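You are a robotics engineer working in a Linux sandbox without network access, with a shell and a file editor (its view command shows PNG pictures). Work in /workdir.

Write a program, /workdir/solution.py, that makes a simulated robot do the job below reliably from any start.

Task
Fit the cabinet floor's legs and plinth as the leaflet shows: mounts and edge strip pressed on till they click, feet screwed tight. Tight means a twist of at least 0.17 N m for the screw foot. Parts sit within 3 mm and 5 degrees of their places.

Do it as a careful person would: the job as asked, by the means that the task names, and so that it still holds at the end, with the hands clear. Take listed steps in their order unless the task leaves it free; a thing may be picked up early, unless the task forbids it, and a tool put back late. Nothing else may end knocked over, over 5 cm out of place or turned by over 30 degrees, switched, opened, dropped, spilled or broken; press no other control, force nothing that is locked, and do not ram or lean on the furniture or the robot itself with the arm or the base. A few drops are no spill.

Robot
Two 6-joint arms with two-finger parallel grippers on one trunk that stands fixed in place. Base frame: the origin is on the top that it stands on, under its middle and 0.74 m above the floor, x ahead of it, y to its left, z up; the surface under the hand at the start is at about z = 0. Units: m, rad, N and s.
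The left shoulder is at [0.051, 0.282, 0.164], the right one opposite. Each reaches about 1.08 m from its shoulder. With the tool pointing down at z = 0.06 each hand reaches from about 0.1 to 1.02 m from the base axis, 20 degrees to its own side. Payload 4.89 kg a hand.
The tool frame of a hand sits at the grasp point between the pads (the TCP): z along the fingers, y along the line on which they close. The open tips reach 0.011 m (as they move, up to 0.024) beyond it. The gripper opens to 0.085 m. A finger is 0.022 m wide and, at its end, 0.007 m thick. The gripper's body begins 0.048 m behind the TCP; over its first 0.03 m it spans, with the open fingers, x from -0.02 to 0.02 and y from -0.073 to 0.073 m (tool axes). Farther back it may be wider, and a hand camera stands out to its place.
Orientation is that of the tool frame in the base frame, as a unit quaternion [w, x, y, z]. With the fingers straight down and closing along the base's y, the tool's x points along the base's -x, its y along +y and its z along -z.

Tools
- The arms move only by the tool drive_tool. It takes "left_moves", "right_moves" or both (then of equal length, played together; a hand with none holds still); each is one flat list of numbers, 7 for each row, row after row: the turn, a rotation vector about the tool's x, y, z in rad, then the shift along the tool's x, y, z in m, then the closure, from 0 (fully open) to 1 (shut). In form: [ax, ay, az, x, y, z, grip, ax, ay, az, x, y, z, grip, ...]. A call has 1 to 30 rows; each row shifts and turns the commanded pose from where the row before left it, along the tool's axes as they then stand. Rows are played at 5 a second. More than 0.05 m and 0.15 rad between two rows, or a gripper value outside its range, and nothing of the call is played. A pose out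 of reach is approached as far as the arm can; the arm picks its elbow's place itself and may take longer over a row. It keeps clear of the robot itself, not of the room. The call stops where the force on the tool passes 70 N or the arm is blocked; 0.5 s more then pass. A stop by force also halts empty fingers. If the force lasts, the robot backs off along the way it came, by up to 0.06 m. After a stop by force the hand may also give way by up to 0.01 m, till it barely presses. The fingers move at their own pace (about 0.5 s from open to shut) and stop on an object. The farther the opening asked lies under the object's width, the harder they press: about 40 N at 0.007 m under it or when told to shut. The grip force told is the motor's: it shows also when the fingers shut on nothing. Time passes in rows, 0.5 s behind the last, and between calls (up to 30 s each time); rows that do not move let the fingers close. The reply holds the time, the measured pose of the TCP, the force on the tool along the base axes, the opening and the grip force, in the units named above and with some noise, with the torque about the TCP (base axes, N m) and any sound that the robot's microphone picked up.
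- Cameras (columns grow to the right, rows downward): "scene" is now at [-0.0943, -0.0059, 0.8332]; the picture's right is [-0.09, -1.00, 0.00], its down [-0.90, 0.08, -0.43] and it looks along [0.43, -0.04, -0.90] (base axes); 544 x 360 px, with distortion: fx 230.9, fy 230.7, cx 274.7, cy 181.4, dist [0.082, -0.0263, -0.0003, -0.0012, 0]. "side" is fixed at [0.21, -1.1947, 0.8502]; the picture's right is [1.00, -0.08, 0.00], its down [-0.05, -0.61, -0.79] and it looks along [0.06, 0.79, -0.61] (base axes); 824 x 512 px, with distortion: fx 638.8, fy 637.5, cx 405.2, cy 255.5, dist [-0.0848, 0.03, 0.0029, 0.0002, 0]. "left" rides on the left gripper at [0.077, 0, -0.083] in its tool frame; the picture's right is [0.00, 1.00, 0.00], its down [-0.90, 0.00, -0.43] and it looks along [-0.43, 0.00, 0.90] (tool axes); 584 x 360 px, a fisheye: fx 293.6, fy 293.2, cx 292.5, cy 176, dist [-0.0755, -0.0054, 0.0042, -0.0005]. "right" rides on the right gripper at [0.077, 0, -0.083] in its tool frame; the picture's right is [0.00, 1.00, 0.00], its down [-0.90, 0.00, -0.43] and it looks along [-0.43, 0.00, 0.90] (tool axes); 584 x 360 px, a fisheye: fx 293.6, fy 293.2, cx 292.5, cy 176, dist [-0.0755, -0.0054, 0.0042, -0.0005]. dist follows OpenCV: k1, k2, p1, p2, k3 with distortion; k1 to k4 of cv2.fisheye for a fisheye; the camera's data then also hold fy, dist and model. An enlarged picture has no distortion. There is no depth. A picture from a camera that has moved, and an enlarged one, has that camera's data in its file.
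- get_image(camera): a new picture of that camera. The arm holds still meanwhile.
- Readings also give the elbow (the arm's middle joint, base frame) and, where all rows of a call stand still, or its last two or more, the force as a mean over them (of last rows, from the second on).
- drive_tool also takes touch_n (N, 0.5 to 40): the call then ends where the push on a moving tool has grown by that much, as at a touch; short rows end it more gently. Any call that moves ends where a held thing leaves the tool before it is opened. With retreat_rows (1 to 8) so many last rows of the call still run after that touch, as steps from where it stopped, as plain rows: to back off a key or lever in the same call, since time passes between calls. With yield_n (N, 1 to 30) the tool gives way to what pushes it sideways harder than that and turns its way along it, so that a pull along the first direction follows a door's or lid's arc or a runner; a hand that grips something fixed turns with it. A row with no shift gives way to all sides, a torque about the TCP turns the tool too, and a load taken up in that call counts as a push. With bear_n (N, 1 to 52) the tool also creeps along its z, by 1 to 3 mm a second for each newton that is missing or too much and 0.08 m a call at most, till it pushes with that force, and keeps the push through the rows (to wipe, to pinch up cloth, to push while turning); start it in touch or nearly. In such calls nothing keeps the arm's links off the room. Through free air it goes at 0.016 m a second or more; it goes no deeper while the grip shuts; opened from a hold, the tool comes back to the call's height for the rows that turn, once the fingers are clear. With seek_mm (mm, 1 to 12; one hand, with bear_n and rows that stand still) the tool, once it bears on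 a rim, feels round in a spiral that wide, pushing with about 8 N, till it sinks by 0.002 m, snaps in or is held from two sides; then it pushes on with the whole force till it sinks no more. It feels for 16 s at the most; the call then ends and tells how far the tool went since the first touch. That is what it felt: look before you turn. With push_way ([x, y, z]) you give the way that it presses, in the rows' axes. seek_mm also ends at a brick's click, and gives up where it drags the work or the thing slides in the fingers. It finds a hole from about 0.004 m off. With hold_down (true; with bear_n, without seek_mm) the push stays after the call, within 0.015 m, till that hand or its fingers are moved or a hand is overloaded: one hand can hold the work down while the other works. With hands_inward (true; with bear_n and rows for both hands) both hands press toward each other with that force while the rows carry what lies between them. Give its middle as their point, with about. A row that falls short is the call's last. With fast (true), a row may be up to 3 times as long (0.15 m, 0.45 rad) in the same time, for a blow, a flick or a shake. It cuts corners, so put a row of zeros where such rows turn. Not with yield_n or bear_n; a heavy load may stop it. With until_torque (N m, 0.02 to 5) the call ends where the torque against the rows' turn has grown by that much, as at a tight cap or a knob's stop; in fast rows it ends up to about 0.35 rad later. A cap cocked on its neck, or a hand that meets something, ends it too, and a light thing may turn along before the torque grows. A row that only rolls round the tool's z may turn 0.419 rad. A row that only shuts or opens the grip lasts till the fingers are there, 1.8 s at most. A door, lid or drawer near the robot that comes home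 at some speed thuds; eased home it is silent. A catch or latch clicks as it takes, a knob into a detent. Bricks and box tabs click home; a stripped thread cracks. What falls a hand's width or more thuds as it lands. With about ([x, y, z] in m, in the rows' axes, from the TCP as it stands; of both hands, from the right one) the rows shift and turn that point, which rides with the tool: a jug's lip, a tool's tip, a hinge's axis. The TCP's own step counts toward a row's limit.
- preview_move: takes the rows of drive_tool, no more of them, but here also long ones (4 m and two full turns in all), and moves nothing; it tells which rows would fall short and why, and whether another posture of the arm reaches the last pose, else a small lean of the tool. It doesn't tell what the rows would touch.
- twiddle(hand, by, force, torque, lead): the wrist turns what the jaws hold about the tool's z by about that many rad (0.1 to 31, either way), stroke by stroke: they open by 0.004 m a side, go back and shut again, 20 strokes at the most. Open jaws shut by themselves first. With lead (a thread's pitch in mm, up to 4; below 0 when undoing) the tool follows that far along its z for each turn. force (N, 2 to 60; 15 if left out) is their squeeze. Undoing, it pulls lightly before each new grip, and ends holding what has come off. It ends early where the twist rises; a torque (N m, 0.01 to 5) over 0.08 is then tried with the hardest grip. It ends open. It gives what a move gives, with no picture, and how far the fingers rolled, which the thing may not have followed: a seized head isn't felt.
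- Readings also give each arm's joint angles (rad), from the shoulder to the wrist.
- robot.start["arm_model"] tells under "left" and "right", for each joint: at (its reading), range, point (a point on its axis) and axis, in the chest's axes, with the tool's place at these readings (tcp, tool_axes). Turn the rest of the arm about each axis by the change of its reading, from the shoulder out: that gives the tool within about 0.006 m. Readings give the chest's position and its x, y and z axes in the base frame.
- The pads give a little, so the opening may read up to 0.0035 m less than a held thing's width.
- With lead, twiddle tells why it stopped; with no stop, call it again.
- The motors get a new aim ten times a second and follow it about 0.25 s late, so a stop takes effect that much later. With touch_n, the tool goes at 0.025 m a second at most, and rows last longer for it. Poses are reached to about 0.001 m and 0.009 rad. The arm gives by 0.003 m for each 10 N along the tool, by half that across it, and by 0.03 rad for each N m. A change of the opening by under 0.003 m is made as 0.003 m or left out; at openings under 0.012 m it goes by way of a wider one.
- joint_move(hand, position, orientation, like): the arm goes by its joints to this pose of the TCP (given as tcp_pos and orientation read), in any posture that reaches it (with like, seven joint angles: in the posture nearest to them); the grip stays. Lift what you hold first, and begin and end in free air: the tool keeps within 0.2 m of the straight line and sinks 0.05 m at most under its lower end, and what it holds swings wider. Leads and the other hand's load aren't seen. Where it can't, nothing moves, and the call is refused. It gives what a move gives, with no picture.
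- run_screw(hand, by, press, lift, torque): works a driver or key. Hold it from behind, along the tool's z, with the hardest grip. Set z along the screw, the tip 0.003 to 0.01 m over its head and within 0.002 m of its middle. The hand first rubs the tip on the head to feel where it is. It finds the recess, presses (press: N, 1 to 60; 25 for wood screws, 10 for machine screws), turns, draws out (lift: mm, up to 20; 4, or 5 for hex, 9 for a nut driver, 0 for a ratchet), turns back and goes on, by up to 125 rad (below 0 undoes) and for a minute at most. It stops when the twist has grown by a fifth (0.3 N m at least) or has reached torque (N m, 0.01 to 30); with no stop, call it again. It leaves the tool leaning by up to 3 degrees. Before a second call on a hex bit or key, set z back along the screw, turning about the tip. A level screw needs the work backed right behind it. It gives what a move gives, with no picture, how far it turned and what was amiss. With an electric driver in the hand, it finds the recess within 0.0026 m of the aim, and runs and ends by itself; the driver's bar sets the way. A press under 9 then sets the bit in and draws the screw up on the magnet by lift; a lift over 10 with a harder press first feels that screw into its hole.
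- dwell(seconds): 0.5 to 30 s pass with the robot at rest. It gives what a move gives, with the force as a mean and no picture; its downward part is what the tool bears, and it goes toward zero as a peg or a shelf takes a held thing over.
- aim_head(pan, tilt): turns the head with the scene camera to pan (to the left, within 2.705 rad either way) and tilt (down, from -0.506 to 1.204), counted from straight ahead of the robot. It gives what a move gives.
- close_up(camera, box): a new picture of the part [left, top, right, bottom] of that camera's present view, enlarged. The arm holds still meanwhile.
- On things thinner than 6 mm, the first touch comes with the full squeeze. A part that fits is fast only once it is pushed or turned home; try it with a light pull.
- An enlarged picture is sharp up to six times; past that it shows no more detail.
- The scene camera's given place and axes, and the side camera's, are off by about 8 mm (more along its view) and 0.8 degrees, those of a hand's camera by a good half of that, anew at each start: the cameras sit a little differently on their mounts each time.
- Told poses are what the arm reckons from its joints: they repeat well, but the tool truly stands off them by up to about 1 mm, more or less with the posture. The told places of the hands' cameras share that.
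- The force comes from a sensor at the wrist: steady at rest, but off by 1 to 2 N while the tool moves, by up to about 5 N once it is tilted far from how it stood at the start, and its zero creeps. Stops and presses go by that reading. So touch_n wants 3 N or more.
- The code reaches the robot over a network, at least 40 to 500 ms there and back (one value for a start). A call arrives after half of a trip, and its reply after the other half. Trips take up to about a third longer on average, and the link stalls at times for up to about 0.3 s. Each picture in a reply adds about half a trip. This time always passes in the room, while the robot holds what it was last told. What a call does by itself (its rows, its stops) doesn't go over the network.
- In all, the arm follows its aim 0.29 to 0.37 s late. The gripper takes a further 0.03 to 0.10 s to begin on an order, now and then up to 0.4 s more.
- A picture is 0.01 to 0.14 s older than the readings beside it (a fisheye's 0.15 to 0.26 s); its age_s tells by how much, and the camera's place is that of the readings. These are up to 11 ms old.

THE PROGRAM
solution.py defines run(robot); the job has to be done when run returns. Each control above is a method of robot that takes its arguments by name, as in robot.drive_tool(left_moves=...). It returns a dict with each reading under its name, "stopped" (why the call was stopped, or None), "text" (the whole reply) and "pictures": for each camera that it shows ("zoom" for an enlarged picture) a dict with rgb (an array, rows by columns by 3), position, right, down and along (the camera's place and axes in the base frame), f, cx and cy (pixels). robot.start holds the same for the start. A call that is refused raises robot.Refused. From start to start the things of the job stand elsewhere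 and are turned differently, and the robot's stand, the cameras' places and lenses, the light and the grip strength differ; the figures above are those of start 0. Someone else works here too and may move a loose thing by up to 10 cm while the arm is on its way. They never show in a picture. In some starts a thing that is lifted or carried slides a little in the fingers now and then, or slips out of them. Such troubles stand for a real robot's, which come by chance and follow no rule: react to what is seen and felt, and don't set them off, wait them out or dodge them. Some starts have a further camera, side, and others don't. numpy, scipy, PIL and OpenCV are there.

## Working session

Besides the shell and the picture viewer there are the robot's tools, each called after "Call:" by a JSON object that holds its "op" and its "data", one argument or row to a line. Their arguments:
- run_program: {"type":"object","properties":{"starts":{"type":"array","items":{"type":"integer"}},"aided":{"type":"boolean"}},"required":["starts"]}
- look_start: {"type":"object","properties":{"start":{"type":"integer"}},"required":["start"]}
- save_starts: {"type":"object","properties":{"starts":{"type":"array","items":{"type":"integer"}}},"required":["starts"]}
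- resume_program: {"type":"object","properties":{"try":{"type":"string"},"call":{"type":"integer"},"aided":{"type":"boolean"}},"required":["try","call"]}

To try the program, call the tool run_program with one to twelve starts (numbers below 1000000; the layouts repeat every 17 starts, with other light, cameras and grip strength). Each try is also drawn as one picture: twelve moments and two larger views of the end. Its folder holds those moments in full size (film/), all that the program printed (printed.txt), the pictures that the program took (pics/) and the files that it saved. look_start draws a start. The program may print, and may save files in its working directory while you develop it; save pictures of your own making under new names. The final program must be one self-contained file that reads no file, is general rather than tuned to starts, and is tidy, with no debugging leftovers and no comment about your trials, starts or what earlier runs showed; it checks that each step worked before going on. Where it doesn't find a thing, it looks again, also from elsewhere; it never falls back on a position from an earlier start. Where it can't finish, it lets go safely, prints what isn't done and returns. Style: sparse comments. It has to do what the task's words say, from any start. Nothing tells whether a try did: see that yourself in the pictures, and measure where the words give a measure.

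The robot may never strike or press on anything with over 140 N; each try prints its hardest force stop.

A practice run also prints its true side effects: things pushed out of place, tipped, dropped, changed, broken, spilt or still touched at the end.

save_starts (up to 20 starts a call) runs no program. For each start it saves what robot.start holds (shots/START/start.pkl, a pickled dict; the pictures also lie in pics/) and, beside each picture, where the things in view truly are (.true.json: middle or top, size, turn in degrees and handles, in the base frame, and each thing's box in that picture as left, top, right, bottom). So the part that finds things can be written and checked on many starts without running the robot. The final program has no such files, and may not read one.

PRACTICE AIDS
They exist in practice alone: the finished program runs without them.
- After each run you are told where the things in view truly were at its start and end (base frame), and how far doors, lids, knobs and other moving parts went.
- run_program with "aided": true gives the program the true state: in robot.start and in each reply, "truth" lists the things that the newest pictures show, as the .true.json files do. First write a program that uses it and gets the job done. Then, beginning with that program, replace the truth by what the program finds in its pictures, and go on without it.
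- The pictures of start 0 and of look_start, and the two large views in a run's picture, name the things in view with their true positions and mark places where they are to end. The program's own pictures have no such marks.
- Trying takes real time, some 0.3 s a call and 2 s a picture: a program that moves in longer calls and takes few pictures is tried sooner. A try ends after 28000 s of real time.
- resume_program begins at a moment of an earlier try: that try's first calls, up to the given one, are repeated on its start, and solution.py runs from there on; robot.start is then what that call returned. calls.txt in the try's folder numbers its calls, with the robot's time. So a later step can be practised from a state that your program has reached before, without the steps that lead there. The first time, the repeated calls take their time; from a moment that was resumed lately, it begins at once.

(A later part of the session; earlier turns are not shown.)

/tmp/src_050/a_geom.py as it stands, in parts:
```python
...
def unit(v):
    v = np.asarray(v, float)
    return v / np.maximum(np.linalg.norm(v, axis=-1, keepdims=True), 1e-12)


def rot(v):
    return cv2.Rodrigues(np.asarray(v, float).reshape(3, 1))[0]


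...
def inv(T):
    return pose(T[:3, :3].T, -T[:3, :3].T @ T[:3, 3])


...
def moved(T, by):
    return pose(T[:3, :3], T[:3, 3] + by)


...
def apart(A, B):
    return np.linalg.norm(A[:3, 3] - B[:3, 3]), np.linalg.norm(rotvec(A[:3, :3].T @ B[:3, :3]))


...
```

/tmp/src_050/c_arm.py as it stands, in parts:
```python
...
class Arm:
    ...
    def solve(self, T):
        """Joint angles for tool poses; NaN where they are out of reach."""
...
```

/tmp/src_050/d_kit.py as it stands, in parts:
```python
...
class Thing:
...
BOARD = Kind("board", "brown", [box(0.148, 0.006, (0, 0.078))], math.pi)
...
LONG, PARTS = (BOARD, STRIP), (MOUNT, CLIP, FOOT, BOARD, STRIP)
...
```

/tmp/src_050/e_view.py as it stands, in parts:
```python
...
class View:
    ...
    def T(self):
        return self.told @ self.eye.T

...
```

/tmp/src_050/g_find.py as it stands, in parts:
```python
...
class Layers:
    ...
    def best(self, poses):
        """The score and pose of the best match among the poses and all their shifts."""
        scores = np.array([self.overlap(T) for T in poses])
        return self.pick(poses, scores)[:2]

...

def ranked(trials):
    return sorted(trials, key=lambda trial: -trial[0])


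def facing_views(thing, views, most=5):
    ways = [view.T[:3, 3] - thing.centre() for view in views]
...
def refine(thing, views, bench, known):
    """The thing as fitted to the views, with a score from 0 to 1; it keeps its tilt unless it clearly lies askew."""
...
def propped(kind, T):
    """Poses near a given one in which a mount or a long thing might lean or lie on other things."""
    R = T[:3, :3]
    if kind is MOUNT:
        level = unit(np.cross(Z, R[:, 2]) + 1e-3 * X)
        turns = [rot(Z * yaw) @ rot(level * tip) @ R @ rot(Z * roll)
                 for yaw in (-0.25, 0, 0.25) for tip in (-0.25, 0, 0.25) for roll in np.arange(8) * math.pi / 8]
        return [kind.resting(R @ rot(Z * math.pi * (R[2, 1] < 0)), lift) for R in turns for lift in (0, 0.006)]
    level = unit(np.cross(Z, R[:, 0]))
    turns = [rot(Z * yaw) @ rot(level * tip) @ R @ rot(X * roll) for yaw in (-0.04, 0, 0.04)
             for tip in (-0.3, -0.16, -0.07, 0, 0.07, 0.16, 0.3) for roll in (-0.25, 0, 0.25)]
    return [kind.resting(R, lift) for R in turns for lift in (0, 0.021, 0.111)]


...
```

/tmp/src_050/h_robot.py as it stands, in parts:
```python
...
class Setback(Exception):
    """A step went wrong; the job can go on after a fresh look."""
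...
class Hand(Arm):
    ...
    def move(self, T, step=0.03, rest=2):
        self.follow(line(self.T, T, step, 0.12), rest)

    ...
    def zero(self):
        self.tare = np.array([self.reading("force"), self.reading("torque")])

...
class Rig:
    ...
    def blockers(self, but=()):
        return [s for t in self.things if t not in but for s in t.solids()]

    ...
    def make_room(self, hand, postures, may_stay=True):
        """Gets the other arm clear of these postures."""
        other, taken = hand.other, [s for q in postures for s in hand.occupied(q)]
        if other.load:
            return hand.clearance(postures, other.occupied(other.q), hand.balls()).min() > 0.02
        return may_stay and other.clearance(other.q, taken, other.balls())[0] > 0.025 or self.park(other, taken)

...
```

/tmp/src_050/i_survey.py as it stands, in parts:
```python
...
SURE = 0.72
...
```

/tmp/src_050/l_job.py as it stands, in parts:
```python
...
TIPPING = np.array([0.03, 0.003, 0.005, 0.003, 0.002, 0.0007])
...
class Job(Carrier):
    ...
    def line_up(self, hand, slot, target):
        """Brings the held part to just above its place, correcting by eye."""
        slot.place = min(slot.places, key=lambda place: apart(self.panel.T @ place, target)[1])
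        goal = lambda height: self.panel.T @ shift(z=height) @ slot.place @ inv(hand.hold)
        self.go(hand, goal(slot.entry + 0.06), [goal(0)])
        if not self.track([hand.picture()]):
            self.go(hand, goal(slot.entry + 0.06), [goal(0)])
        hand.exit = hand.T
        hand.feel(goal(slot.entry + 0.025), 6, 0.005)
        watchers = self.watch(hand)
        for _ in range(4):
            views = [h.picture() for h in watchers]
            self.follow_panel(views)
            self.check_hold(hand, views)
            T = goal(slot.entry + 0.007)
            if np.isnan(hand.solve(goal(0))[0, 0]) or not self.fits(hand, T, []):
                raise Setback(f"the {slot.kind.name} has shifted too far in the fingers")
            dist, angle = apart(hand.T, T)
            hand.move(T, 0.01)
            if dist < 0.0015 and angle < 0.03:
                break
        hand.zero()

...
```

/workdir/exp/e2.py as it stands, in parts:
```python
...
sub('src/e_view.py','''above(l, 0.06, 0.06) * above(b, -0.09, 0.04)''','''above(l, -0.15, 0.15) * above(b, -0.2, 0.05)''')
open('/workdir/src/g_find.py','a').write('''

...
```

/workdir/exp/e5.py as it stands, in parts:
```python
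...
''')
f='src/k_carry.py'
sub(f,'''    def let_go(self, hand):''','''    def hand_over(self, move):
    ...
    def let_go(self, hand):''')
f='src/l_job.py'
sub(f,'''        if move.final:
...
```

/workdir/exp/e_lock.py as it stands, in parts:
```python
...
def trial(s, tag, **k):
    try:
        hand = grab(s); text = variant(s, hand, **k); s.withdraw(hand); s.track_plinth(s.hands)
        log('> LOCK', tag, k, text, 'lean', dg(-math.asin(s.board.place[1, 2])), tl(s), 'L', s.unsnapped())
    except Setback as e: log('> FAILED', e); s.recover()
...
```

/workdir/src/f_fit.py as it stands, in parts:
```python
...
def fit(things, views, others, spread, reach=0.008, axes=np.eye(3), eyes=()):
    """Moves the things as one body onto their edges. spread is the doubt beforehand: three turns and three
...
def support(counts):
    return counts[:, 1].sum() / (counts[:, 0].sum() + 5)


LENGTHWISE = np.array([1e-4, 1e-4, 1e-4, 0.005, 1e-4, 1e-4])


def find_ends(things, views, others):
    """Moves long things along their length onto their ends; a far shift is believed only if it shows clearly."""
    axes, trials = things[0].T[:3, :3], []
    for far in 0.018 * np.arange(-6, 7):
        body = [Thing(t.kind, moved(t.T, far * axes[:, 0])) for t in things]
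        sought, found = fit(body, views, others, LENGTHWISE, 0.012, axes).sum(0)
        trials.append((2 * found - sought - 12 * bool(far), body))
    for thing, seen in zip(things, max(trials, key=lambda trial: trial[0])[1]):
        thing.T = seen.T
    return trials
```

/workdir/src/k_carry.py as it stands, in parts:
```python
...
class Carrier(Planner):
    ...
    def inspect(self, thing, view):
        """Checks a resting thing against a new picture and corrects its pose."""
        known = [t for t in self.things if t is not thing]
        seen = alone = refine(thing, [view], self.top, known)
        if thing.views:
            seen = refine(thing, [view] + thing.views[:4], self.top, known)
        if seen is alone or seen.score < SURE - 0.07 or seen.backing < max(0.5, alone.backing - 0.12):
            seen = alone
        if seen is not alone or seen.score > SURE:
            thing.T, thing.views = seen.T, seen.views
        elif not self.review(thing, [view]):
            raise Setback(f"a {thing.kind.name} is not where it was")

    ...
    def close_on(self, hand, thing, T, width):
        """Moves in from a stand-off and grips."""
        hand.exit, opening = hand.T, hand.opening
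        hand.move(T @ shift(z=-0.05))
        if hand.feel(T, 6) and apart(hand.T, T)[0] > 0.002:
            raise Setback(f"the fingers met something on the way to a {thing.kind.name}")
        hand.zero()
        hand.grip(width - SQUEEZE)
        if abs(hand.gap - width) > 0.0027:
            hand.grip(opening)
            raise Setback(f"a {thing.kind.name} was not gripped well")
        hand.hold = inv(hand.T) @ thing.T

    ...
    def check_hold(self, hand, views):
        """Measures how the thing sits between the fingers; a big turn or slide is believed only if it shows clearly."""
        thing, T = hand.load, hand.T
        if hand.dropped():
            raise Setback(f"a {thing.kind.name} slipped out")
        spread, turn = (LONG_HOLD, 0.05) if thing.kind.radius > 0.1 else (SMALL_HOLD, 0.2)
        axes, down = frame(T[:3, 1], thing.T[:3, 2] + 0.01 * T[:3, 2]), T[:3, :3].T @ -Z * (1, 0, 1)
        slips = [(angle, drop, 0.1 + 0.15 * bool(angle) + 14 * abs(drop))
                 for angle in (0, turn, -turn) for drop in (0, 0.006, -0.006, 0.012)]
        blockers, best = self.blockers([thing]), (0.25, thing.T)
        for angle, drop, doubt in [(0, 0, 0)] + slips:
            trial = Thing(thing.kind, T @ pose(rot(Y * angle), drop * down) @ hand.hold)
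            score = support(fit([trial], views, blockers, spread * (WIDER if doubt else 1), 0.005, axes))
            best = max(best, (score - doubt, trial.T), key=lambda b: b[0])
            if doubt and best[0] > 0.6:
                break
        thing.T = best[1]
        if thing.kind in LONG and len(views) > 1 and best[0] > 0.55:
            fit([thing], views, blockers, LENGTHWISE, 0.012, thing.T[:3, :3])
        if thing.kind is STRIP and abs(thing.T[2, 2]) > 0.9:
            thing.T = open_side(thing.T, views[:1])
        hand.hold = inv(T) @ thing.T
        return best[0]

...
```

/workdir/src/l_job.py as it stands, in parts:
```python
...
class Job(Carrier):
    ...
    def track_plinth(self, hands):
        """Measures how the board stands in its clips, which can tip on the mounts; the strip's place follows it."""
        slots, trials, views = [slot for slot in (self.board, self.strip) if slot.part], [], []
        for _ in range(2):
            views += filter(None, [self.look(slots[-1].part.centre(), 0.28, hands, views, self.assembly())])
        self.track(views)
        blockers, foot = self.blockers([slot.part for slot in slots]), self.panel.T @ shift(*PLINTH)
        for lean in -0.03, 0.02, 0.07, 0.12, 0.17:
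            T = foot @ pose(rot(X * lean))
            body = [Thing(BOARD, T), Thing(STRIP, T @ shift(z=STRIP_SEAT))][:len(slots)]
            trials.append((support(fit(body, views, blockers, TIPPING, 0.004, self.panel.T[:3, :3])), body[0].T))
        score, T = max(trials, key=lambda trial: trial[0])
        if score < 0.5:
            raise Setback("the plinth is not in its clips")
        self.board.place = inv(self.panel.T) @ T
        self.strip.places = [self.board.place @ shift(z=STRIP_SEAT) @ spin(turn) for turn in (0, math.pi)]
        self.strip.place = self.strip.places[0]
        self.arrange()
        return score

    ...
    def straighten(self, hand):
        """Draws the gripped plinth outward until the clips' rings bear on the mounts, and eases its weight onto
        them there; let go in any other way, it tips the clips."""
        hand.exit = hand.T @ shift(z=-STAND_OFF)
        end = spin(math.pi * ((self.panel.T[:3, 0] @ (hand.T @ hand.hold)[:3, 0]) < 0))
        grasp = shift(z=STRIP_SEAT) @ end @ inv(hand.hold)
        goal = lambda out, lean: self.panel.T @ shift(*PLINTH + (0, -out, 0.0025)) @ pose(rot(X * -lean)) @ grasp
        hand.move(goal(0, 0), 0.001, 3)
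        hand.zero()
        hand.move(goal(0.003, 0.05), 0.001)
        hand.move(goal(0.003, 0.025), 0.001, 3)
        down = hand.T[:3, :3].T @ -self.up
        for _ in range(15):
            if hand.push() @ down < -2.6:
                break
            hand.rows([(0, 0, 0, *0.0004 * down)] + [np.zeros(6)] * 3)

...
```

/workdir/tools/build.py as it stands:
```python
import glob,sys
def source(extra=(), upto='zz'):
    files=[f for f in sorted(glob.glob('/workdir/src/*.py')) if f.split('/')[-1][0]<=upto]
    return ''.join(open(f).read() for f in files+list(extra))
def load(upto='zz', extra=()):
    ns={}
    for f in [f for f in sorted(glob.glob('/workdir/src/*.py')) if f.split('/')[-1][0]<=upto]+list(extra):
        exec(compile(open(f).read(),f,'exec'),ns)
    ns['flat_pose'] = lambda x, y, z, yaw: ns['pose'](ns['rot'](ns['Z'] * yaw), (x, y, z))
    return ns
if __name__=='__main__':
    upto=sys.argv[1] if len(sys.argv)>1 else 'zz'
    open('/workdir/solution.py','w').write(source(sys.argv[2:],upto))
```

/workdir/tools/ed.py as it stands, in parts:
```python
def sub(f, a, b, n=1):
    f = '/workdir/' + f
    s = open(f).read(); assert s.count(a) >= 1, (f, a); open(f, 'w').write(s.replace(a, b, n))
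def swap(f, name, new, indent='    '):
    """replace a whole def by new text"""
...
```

```bash
cd /workdir && cat src/c_arm.py
```

```text
# ---------------------------------------------------------------- the arms

UPPER_ARM, FOREARM, SIDE_STEP, WRIST_LINK, TOOL_LENGTH = 0.425, 0.392, 0.134, 0.1, 0.242
FULL_GAP = 0.0852
CAMERA = pose(frame([-0.4297, 0, 0.903], np.array([-0.903, 0, -0.4297])), (0.077, 0, -0.083))


def tip_reach(gap):
    return 0.011 + math.sqrt(0.0575 ** 2 - (gap / 2 - 0.0057) ** 2) - 0.044


def hand_balls(gap):
    """Rows of x, y, z, radius and spare margin in the tool frame."""
    h, tip, swing = gap / 2, tip_reach(gap), 0.8 * (1 - gap / FULL_GAP)
    knuckle, heel = np.array([h + 0.0075, tip - 0.0445]), np.array([h + 0.0255, tip - 0.051])
    crank = np.array([0.0306, -0.0835]) + 0.0321 * heading(swing - 0.19)[:2]
    finger = [(x, h + 0.004, tip - z, 0.004, 0) for x in (-0.007, 0, 0.007) for z in np.arange(0.004, 0.036, 0.0075)]
    finger += [(x, h + y, tip - 0.001, 0.001, 0) for x in (-0.01, 0.01) for y in (0.001, 0.006)]
    finger += [(x, h + 0.008, tip - z, 0.005, 0) for x in (-0.004, 0.004) for z in (0.014, 0.024, 0.033)]
    finger += [(x, *knuckle, 0.008, 0.001) for x in (-0.0115, 0, 0.0115)]
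    finger += [(x, *(knuckle + heel) / 2, 0.007, 0.001) for x in (-0.007, 0.007)]
    finger += [(x, *heel + t * (crank - heel), 0.008, 0.002) for x in (-0.007, 0.007) for t in (0, 0.33, 0.67, 1)]
    finger += [(x, *knuckle + t * ((0.0132, -0.0775) - knuckle), 0.007, 0.001) for x in (-0.0125, 0.0125)
               for t in (0.25, 0.5)]
    finger += [(0, 0.022, -0.073, 0.022, 0.002), (-0.038, 0.01, -0.087, 0.018, 0.005),
               (-0.038, 0.01, -0.103, 0.018, 0.005)]
    body = [(0, 0, -0.07, 0.022, 0.002), (0, 0, -0.105, 0.04, 0.005), (0, 0, -0.14, 0.043, 0.005),
            (0.083, 0, -0.095, 0.022, 0.005), (0.052, 0, -0.108, 0.012, 0.005)]
    return np.vstack([finger, np.multiply(finger, (1, -1, 1, 1, 1)), body])


ROUGH_HAND = np.array([(0, 0, -0.14, 0.043), (0, 0, -0.1, 0.045), (0.083, 0, -0.095, 0.024), (-0.038, 0, -0.095, 0.026)]
                      + [(0, s * y, z, r) for s in (-1, 1)
                         for y, z, r in ((0.05, -0.08, 0.025), (0.045, -0.045, 0.03), (0.028, 0.0, 0.03))])


class Arm:
    """Kinematics in the elbow-up, wrist-out posture; q holds the six moving joints."""

    def __init__(self, side, start):
        model = start["arm_model"][side]
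        self.sign = 1 if side == "left" else -1
        self.shoulder = np.add(start["chest position"], model["point"][0])
        self.low, self.high = np.delete(np.array(model["range"]), 2, 0).T + [[0.09], [-0.09]]
        self.low[2], self.low[4], self.high[4] = 0.3, 0.35, math.pi - 0.35
        self.widest = self.low[0]

    def links(self, q):
        """The tool poses and, from the base outward, the links as (one end, other end, radius)."""
        q = np.atleast_2d(q)
        out = np.column_stack([np.cos(q[:, 0]), -self.sign * np.sin(q[:, 0]), np.zeros(len(q))])
        inner = -self.sign * np.cross(Z, out)
        tipped = lambda a: np.sin(a)[:, None] * out + np.cos(a)[:, None] * Z
        pitch = q[:, 1] + q[:, 2] - q[:, 3]
        shoulder = self.shoulder + 0 * out
        elbow = shoulder + UPPER_ARM * tipped(q[:, 1])
        wrist = elbow + FOREARM * tipped(q[:, 1] + q[:, 2])
        link = tipped(pitch + math.pi / 2)
        hub = wrist + SIDE_STEP * inner + WRIST_LINK * link
        z = np.cos(q[:, 4:5]) * inner - np.sin(q[:, 4:5]) * tipped(pitch)
        x = self.sign * np.sin(q[:, 5:6]) * np.cross(z, link) - np.cos(q[:, 5:6]) * link
        T = np.tile(np.eye(4), (len(q), 1, 1))
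        T[:, :3] = np.stack([x, np.cross(z, x), z, hub + TOOL_LENGTH * z], -1)
        upper, fore = 0.138 * inner, 0.007 * inner
        return T, [(shoulder + upper, shoulder + upper + 0.14 * (elbow - shoulder), 0.087),
                   (shoulder - 0.13 * Z, shoulder + 0.012 * Z, 0.072),
                   (shoulder + upper, elbow + upper, 0.052),
                   (elbow + fore, elbow + upper, 0.085),
                   (elbow + fore, wrist + fore, 0.045),
                   (wrist + fore, wrist + fore + 0.1 * (elbow - wrist), 0.068),
                   (wrist + 0.05 * inner, wrist + SIDE_STEP * inner, 0.045),
                   (hub - 0.11 * link, hub + 0.005 * link, 0.043),
                   (hub - 0.026 * z, hub + 0.08 * z, 0.043)]

    def tool(self, q):
        return self.links(q)[0][0]

    def solve(self, T):
        """Joint angles for tool poses; NaN where they are out of reach."""
        T = np.reshape(T, (-1, 4, 4))
        x, z = T[:, :3, 0], T[:, :3, 2]
        hub = T[:, :3, 3] - TOOL_LENGTH * z - self.shoulder
        dot = lambda a, b: (a * b).sum(1)
        with np.errstate(invalid="ignore"):
            away = np.hypot(hub[:, 0], hub[:, 1])
            turn = wrap(np.arctan2(hub[:, 1], hub[:, 0]) + self.sign * np.arcsin(SIDE_STEP / away))
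            out = np.column_stack([np.cos(turn), np.sin(turn), np.zeros(len(T))])
            swing = np.arccos(np.clip(dot(z, -self.sign * np.cross(Z, out)), -1, 1))
            pitch = np.arctan2(-dot(z, out), -z[:, 2])
            r, h = dot(hub, out) - WRIST_LINK * np.cos(pitch), hub[:, 2] + WRIST_LINK * np.sin(pitch)
            bend = np.arccos((r * r + h * h - UPPER_ARM ** 2 - FOREARM ** 2) / (2 * UPPER_ARM * FOREARM))
            lift = np.arctan2(r, h) - np.arctan2(FOREARM * np.sin(bend), UPPER_ARM + FOREARM * np.cos(bend))
            link = np.cos(pitch)[:, None] * out - np.sin(pitch)[:, None] * Z
            roll = np.arctan2(self.sign * dot(x, np.cross(z, link)), -dot(x, link))
            q = np.column_stack([-self.sign * turn, lift, bend, lift + bend - pitch, swing, roll])
            q[~((q >= self.low) & (q <= self.high)).all(1) | (away < 0.16)] = np.nan
        return q

    def body(self, q, hand=True):
        T, links = self.links(q)
        solids = [capsule(a[0], b[0], r) for a, b, r in links]
        solids.append(cylinder(0.077, (0, 0.1), *self.shoulder[:2]))
        if hand:
            solids += [Solid(T[0] @ shift(*b[:3]), (0, 0, 0), grow=b[3]) for b in ROUGH_HAND]
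        return solids

    def clearance(self, q, solids, balls, most=0.03):
        """Least free distance of arm and hand from the solids and from the arm itself, per posture."""
        q = np.reshape(q, (-1, 6))
        out = np.full(len(q), -1.0)
        ok = np.flatnonzero(~np.isnan(q).any(1))
        if not len(ok):
            return out
        T, links = self.links(q[ok])
        place = lambda b: b[:, :3] @ T[:, :3, :3].transpose(0, 2, 1) + T[:, None, :3, 3]
        beads = [a[:, None] + (b - a)[:, None] * np.linspace(first, 1, n)[:, None]
                 for (a, b, _), first, n in zip(links, (0, 0, 0.3, 0, 0, 0, 0, 0, 0), (3, 0, 6, 3, 9, 2, 3, 4, 4))]
        sizes = [np.full(b.shape[1], link[2]) for b, link in zip(beads, links)]
        free = np.minimum(gaps(solids, place(balls), balls[:, 3] + balls[:, 4], most).min(1),
                          gaps(solids, np.hstack(beads[1:]), np.hstack(sizes[1:]) + 0.008, most).min(1))
        hub = T[:, :2, 3] - TOOL_LENGTH * T[:, :2, 2] - self.shoulder[:2]
        musts = [gaps(solids, beads[0], sizes[0], 0.01).min(1) - 0.003,
                 hub[:, 0] * np.cos(q[ok, 0]) - self.sign * hub[:, 1] * np.sin(q[ok, 0]) - 0.07]
        rough = balls[(balls[:, 3] > 0.0075) | (balls[:, 3] < 0.002)]
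        pts, radii = np.hstack([place(rough)] + beads[5:]), np.hstack([rough[:, 3]] + sizes[5:])
        for k, (a, b, r) in enumerate(links[:6]):
            n = len(radii) if k < 3 else len(rough)
            rel, along = pts[:, :n] - a[:, None], (b - a)[:, None]
            rel -= np.clip(rel @ along.transpose(0, 2, 1) / (along * along).sum(-1, keepdims=True), 0, 1) * along
            musts.append((np.sqrt(np.einsum("ijk,ijk->ij", rel, rel)) - radii[:n]).min(1) - r - 0.006)
        out[ok] = np.minimum(free, np.where(np.min(musts, 0) > 0, most, np.min(musts, 0)))
        return out

    def route(self, a, b, solids, balls, margin=0.02):
        """A list of postures from a to b whose straight joins are free, or None."""
        weight = np.array([1, 1, 0.8, 0.4, 0.4, 0.2])
        length = lambda p, q: np.linalg.norm((q - p) * weight, axis=-1)
        ends = np.minimum(self.clearance([a, b], solids, balls) - 0.003, margin)

        def free_part(p, q):
            way = p + (q - p) * np.linspace(0, 1, 2 + int(length(p, q) / 0.025))[1:, None]
            need = np.minimum(margin, np.minimum(ends[0] + 0.04 * length(a, way), ends[1] + 0.04 * length(b, way)))
            hit = np.flatnonzero(self.clearance(way, solids, balls) < need)
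            return way[:hit[0] if len(hit) else None], not len(hit)

        if free_part(a, b)[1]:
            return [a, b]
        rng = np.random.default_rng(0)
        trees = [[(a, None)], [(b, None)]]

        def grow(tree, aim):
            node = min(tree, key=lambda n: length(n[0], aim))
            way, whole = free_part(node[0], aim)
            if whole or len(way) > 3:
                tree.append((way[-1 if whole else -2], node))
            return whole

        def branch(node):
            return [node[0]] + branch(node[1]) if node else []

        for n in range(240):
            near = (a, b)[n % 2] + (b - a) * (0.5 - n % 2) * rng.uniform(0, 2) * (n > 5)
            aim = self.solve(moved(self.tool(near), Z * rng.uniform(0.05, 0.3)))[0]
            if n > 20 or np.isnan(aim[0]):
                aim = np.where(np.isnan(aim), near, aim) + rng.normal(size=6) * min(0.6, n / 100) / np.sqrt(weight)
            grow(trees[n % 2], np.clip(aim, self.low, self.high))
            if grow(trees[1 - n % 2], trees[n % 2][-1][0]):
                break
        else:
            return None
        path = branch(trees[0][-1])[::-1] + branch(trees[1][-1])[1:]
        for _ in range(25):
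            i, j = sorted(rng.integers(0, len(path) - 1, 2))
            p, q = (path[k] + (path[k + 1] - path[k]) * rng.random() ** power for k, power in ((i, 2), (j, 0.5)))
            if i < j and free_part(p, q)[1]:
                path = path[:i + 1] + [p, q] + path[j + 1:]
        return path

    def trace(self, path, step=0.047, turn=0.14):
        """Tool poses, one a row, along a list of postures."""
        fine = np.vstack([p + (q - p) * np.linspace(0, 1, 2 + int(np.abs(q - p).max() / 0.01))[1:, None]
                          for p, q in zip([path[0]] + path, path)])
        T = self.links(fine)[0]
        moves = np.linalg.norm(np.diff(T[:, :3, 3], axis=0), axis=1) / step
        turns = np.arccos(np.clip(((T[1:, :3, :3] * T[:-1, :3, :3]).sum((1, 2)) - 1) / 2, -1, 1)) / turn
        used = np.r_[0, np.cumsum(np.max([moves, turns, np.abs(np.diff(fine, axis=0)).max(1) / 0.22], 0) + 1e-9)]
        marks = np.linspace(0, used[-1], 2 + int(used[-1]))[1:]
        return list(self.links(np.column_stack([np.interp(marks, used, c) for c in fine.T]))[0])
```

```bash
cd /workdir && python - <<'E'
import sys; sys.path.insert(0,'tools')
from ed import *
sub('src/f_fit.py','''

LENGTHWISE = np.array([1e-4, 1e-4, 1e-4, 0.005, 1e-4, 1e-4])

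''','''
''')
swap('src/f_fit.py','find_ends','''
def find_ends(things, views, others):
    """Moves long things along their length onto their ends; a far shift is believed only if it shows clearly."""
    axes, spread, trials = things[0].T[:3, :3], np.array([1e-4, 1e-4, 1e-4, 0.005, 1e-4, 1e-4]), []
    for far in 0.018 * np.arange(-6, 7):
        body = [Thing(t.kind, moved(t.T, far * axes[:, 0])) for t in things]
        sought, found = fit(body, views, others, spread, 0.012, axes).sum(0)
        if not far or found > 0.65 * sought:
            trials.append((2 * found - sought - 12 * bool(far), body))
    for thing, seen in zip(things, max(trials, key=lambda trial: trial[0])[1]):
        thing.T = seen.T
''',0)
sub('src/k_carry.py','''        if thing.kind in LONG and len(views) > 1 and best[0] > 0.55:
            fit([thing], views, blockers, LENGTHWISE, 0.012, thing.T[:3, :3])
''','''        if thing.kind in LONG and len(views) > 1 and best[0] > 0.45:
            find_ends([thing], views, blockers)
''')
sub('src/k_carry.py','''        known = [t for t in self.things if t is not thing]
        seen = alone = refine(thing, [view], self.top, known)
        if thing.views:
''','''        known = [t for t in self.things if t is not thing]
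        seen = alone = refine(thing, [view], self.top, known)
        if thing.kind in LONG and self.has_slid(alone, view, thing):
            alone.score, thing.views = 0, []
        if thing.views:
''')
sub('src/g_find.py','''             for tip in (-0.3, -0.16, -0.07, 0, 0.07, 0.16, 0.3) for roll in (-0.25, 0, 0.25)]''',
'''             for tip in (-0.3, -0.16, -0.07, 0, 0.07, 0.16, 0.3) for roll in (-0.25, 0, 0.25) if kind is BOARD or not roll]''')
E
sed -n 18,50p src/k_carry.py
```

```text
        self.lost.append((thing.kind, where * (1, 1, 0)))
        self.views = []

    def inspect(self, thing, view):
        """Checks a resting thing against a new picture and corrects its pose."""
        known = [t for t in self.things if t is not thing]
        seen = alone = refine(thing, [view], self.top, known)
        if thing.kind in LONG and self.has_slid(alone, view, thing):
            alone.score, thing.views = 0, []
        if thing.views:
            seen = refine(thing, [view] + thing.views[:4], self.top, known)
        if seen is alone or seen.score < SURE - 0.07 or seen.backing < max(0.5, alone.backing - 0.12):
            seen = alone
        if seen is not alone or seen.score > SURE:
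            thing.T, thing.views = seen.T, seen.views
        elif not self.review(thing, [view]):
            raise Setback(f"a {thing.kind.name} is not where it was")

    def review(self, thing, views):
        """Works out afresh how a thing lies, from close above and from the side; tells whether it is still there."""
        kind, known = thing.kind, [t for t in self.things if t is not thing]
        back, across = -LOOK_TURNS @ CAMERA[:3, 2], heading(yaw_of(thing.T) + math.pi / 2)
        if kind in LONG:
            looks = [(0.16, back[:, 2] > 0.9), (0.28, back @ across > 0.45), (0.28, back @ across < -0.45)]
        else:
            looks = [(0.17 + kind.radius, back[:, 2] > 0)] * 2
        for distance, chosen in looks[len(views):]:
            views += filter(None, [self.look(thing.centre(), distance, None, views, [thing], LOOK_TURNS[chosen])])
        seen = max(identify(kind, views, self.top, known, thing.T, True), refine(thing, views, self.top, known),
                   key=lambda t: t.score)
        seen, thing.doubted = prop_up(seen, views, self.top, known) if kind in LONG else seen, False
        if seen.score < SURE - 0.1:
            self.lose(thing, thing.centre())
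```

```bash
cd /workdir && python - <<'E'
import sys; sys.path.insert(0,'tools')
from ed import *
sub('src/k_carry.py','''        if thing.kind in LONG and self.has_slid(alone, view, thing):
            alone.score, thing.views = 0, []
''','')
sub('src/k_carry.py','''        if seen is not alone or seen.score > SURE:
            thing.T, thing.views = seen.T, seen.views
        elif not self.review''','''        slid = thing.kind in LONG and find_ends([Thing(thing.kind, seen.T)], [view], self.blockers([thing])) > 0.012
        if (seen is not alone or seen.score > SURE) and not slid:
            thing.T, thing.views = seen.T, seen.views
        elif not self.review''')
swap('src/f_fit.py','find_ends','''
def find_ends(things, views, others):
    """Moves long things along their length onto their ends and tells how far; a far shift has to show clearly."""
    before, spread, trials = things[0].T, np.array([1e-4, 1e-4, 1e-4, 0.005, 1e-4, 1e-4]), []
    for far in 0.018 * np.arange(-6, 7):
        body = [Thing(t.kind, moved(t.T, far * before[:3, 0])) for t in things]
        sought, found = fit(body, views, others, spread, 0.012, before[:3, :3]).sum(0)
        if not far or found > 0.65 * sought:
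            trials.append((2 * found - sought - 12 * bool(far), body))
    for thing, seen in zip(things, ranked(trials)[0][1]):
        thing.T = seen.T
    return apart(before, things[0].T)[0]
''',0)
swap('src/g_find.py','ranked','',0)
sub('src/f_fit.py','''def find_ends(''','''def ranked(trials):
    return sorted(trials, key=lambda trial: -trial[0])


def find_ends(''')
sub('src/g_find.py','''    turns = [rot(Z * yaw) @ rot(level * tip) @ R @ rot(X * roll) for yaw in (-0.04, 0, 0.04)
             for tip in (-0.3, -0.16, -0.07, 0, 0.07, 0.16, 0.3) for roll in (-0.25, 0, 0.25) if kind is BOARD or not roll]''',
'''    turns = [rot(Z * yaw) @ rot(level * tip) @ R @ rot(X * roll) for yaw in (-0.04, 0, 0.04) for roll in rolls
             for tip in (-0.3, -0.16, -0.07, 0, 0.07, 0.16, 0.3)]''')
sub('src/g_find.py','''    level = unit(np.cross(Z, R[:, 0]))
''','''    level, rolls = unit(np.cross(Z, R[:, 0])), (-0.25, 0, 0.25) if kind is BOARD else (0,)
''')
sub('src/l_job.py','''            trials.append((support(fit(body, views, blockers, TIPPING, 0.004, self.panel.T[:3, :3])), body[0].T))
        score, T = max(trials, key=lambda trial: trial[0])
        if score < 0.5:
            raise Setback("the plinth is not in its clips")
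        self.board.place = inv(self.panel.T) @ T
''','''            trials.append((support(fit(body, views, blockers, TIPPING, 0.004, self.panel.T[:3, :3])), body))
        score, body = ranked(trials)[0]
        if find_ends(body, views, blockers) > 0.003:
            score = support(fit(body, views, blockers, TIPPING, 0.004, self.panel.T[:3, :3]))
        if score < 0.5:
            raise Setback("the plinth is not in its clips")
        self.board.place = inv(self.panel.T) @ body[0].T
''')
sub('src/l_job.py','''                break
        hand.zero()

    def height''','''                break
        self.make_room(hand, hand.solve([goal(0), goal(-0.01)]))
        hand.zero()

    def height''')
sub('src/l_job.py','''        hand.move(goal(0, 0), 0.001, 3)
''','''        self.make_room(hand, hand.solve([goal(0, 0), goal(0.003, 0.05)]))
        hand.move(goal(0, 0), 0.001, 3)
''')
E
grep -n -B3 -A6 "^def facing_views" src/g_find.py; grep -n '.\{121,\}' src/*.py; sed -n 1,89p src/a_geom.py | grep -n -A4 "def apart"
```

```text
141-
142-
143-
144:def facing_views(thing, views, most=5):
145-    ways = [view.T[:3, 3] - thing.centre() for view in views]
146-    near = sorted(range(len(views)), key=lambda k: np.linalg.norm(ways[k]))
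147-    return [views[k] for k in near if unit(ways[k])[2] > 0.4][:most + 3]
148-
149-
150-def hollowness(T, views):
76:def apart(A, B):
77-    return np.linalg.norm(A[:3, 3] - B[:3, 3]), np.linalg.norm(rotvec(A[:3, :3].T @ B[:3, :3]))
78-
79-
80-def line(A, B, step=0.04, turn=0.13):
```

```bash
cd /workdir && python - <<'E'
import sys; sys.path.insert(0,'tools')
from ed import *
sub('src/g_find.py','\n\n\n\ndef facing_views','\n\n\ndef facing_views')
sub('src/l_job.py','hand.solve([goal(0), goal(-0.01)])','hand.solve(goal(0))')
E
export OMP_NUM_THREADS=1; python tools/build.py zz exp/dbg.py && timeout 500 python exp/smoke.py 3 2>&1 | tail -5
```

```text
m True 118/1s | m True 176/2s | m True 233/3s | m True 304/3s | c True 345/1s | c True 383/1s | f True 494/3s | f True 603/2s | f True 715/1s | f True 823/1s | b True 858/1s | s True 924/1s | end 930.0000000000417
```

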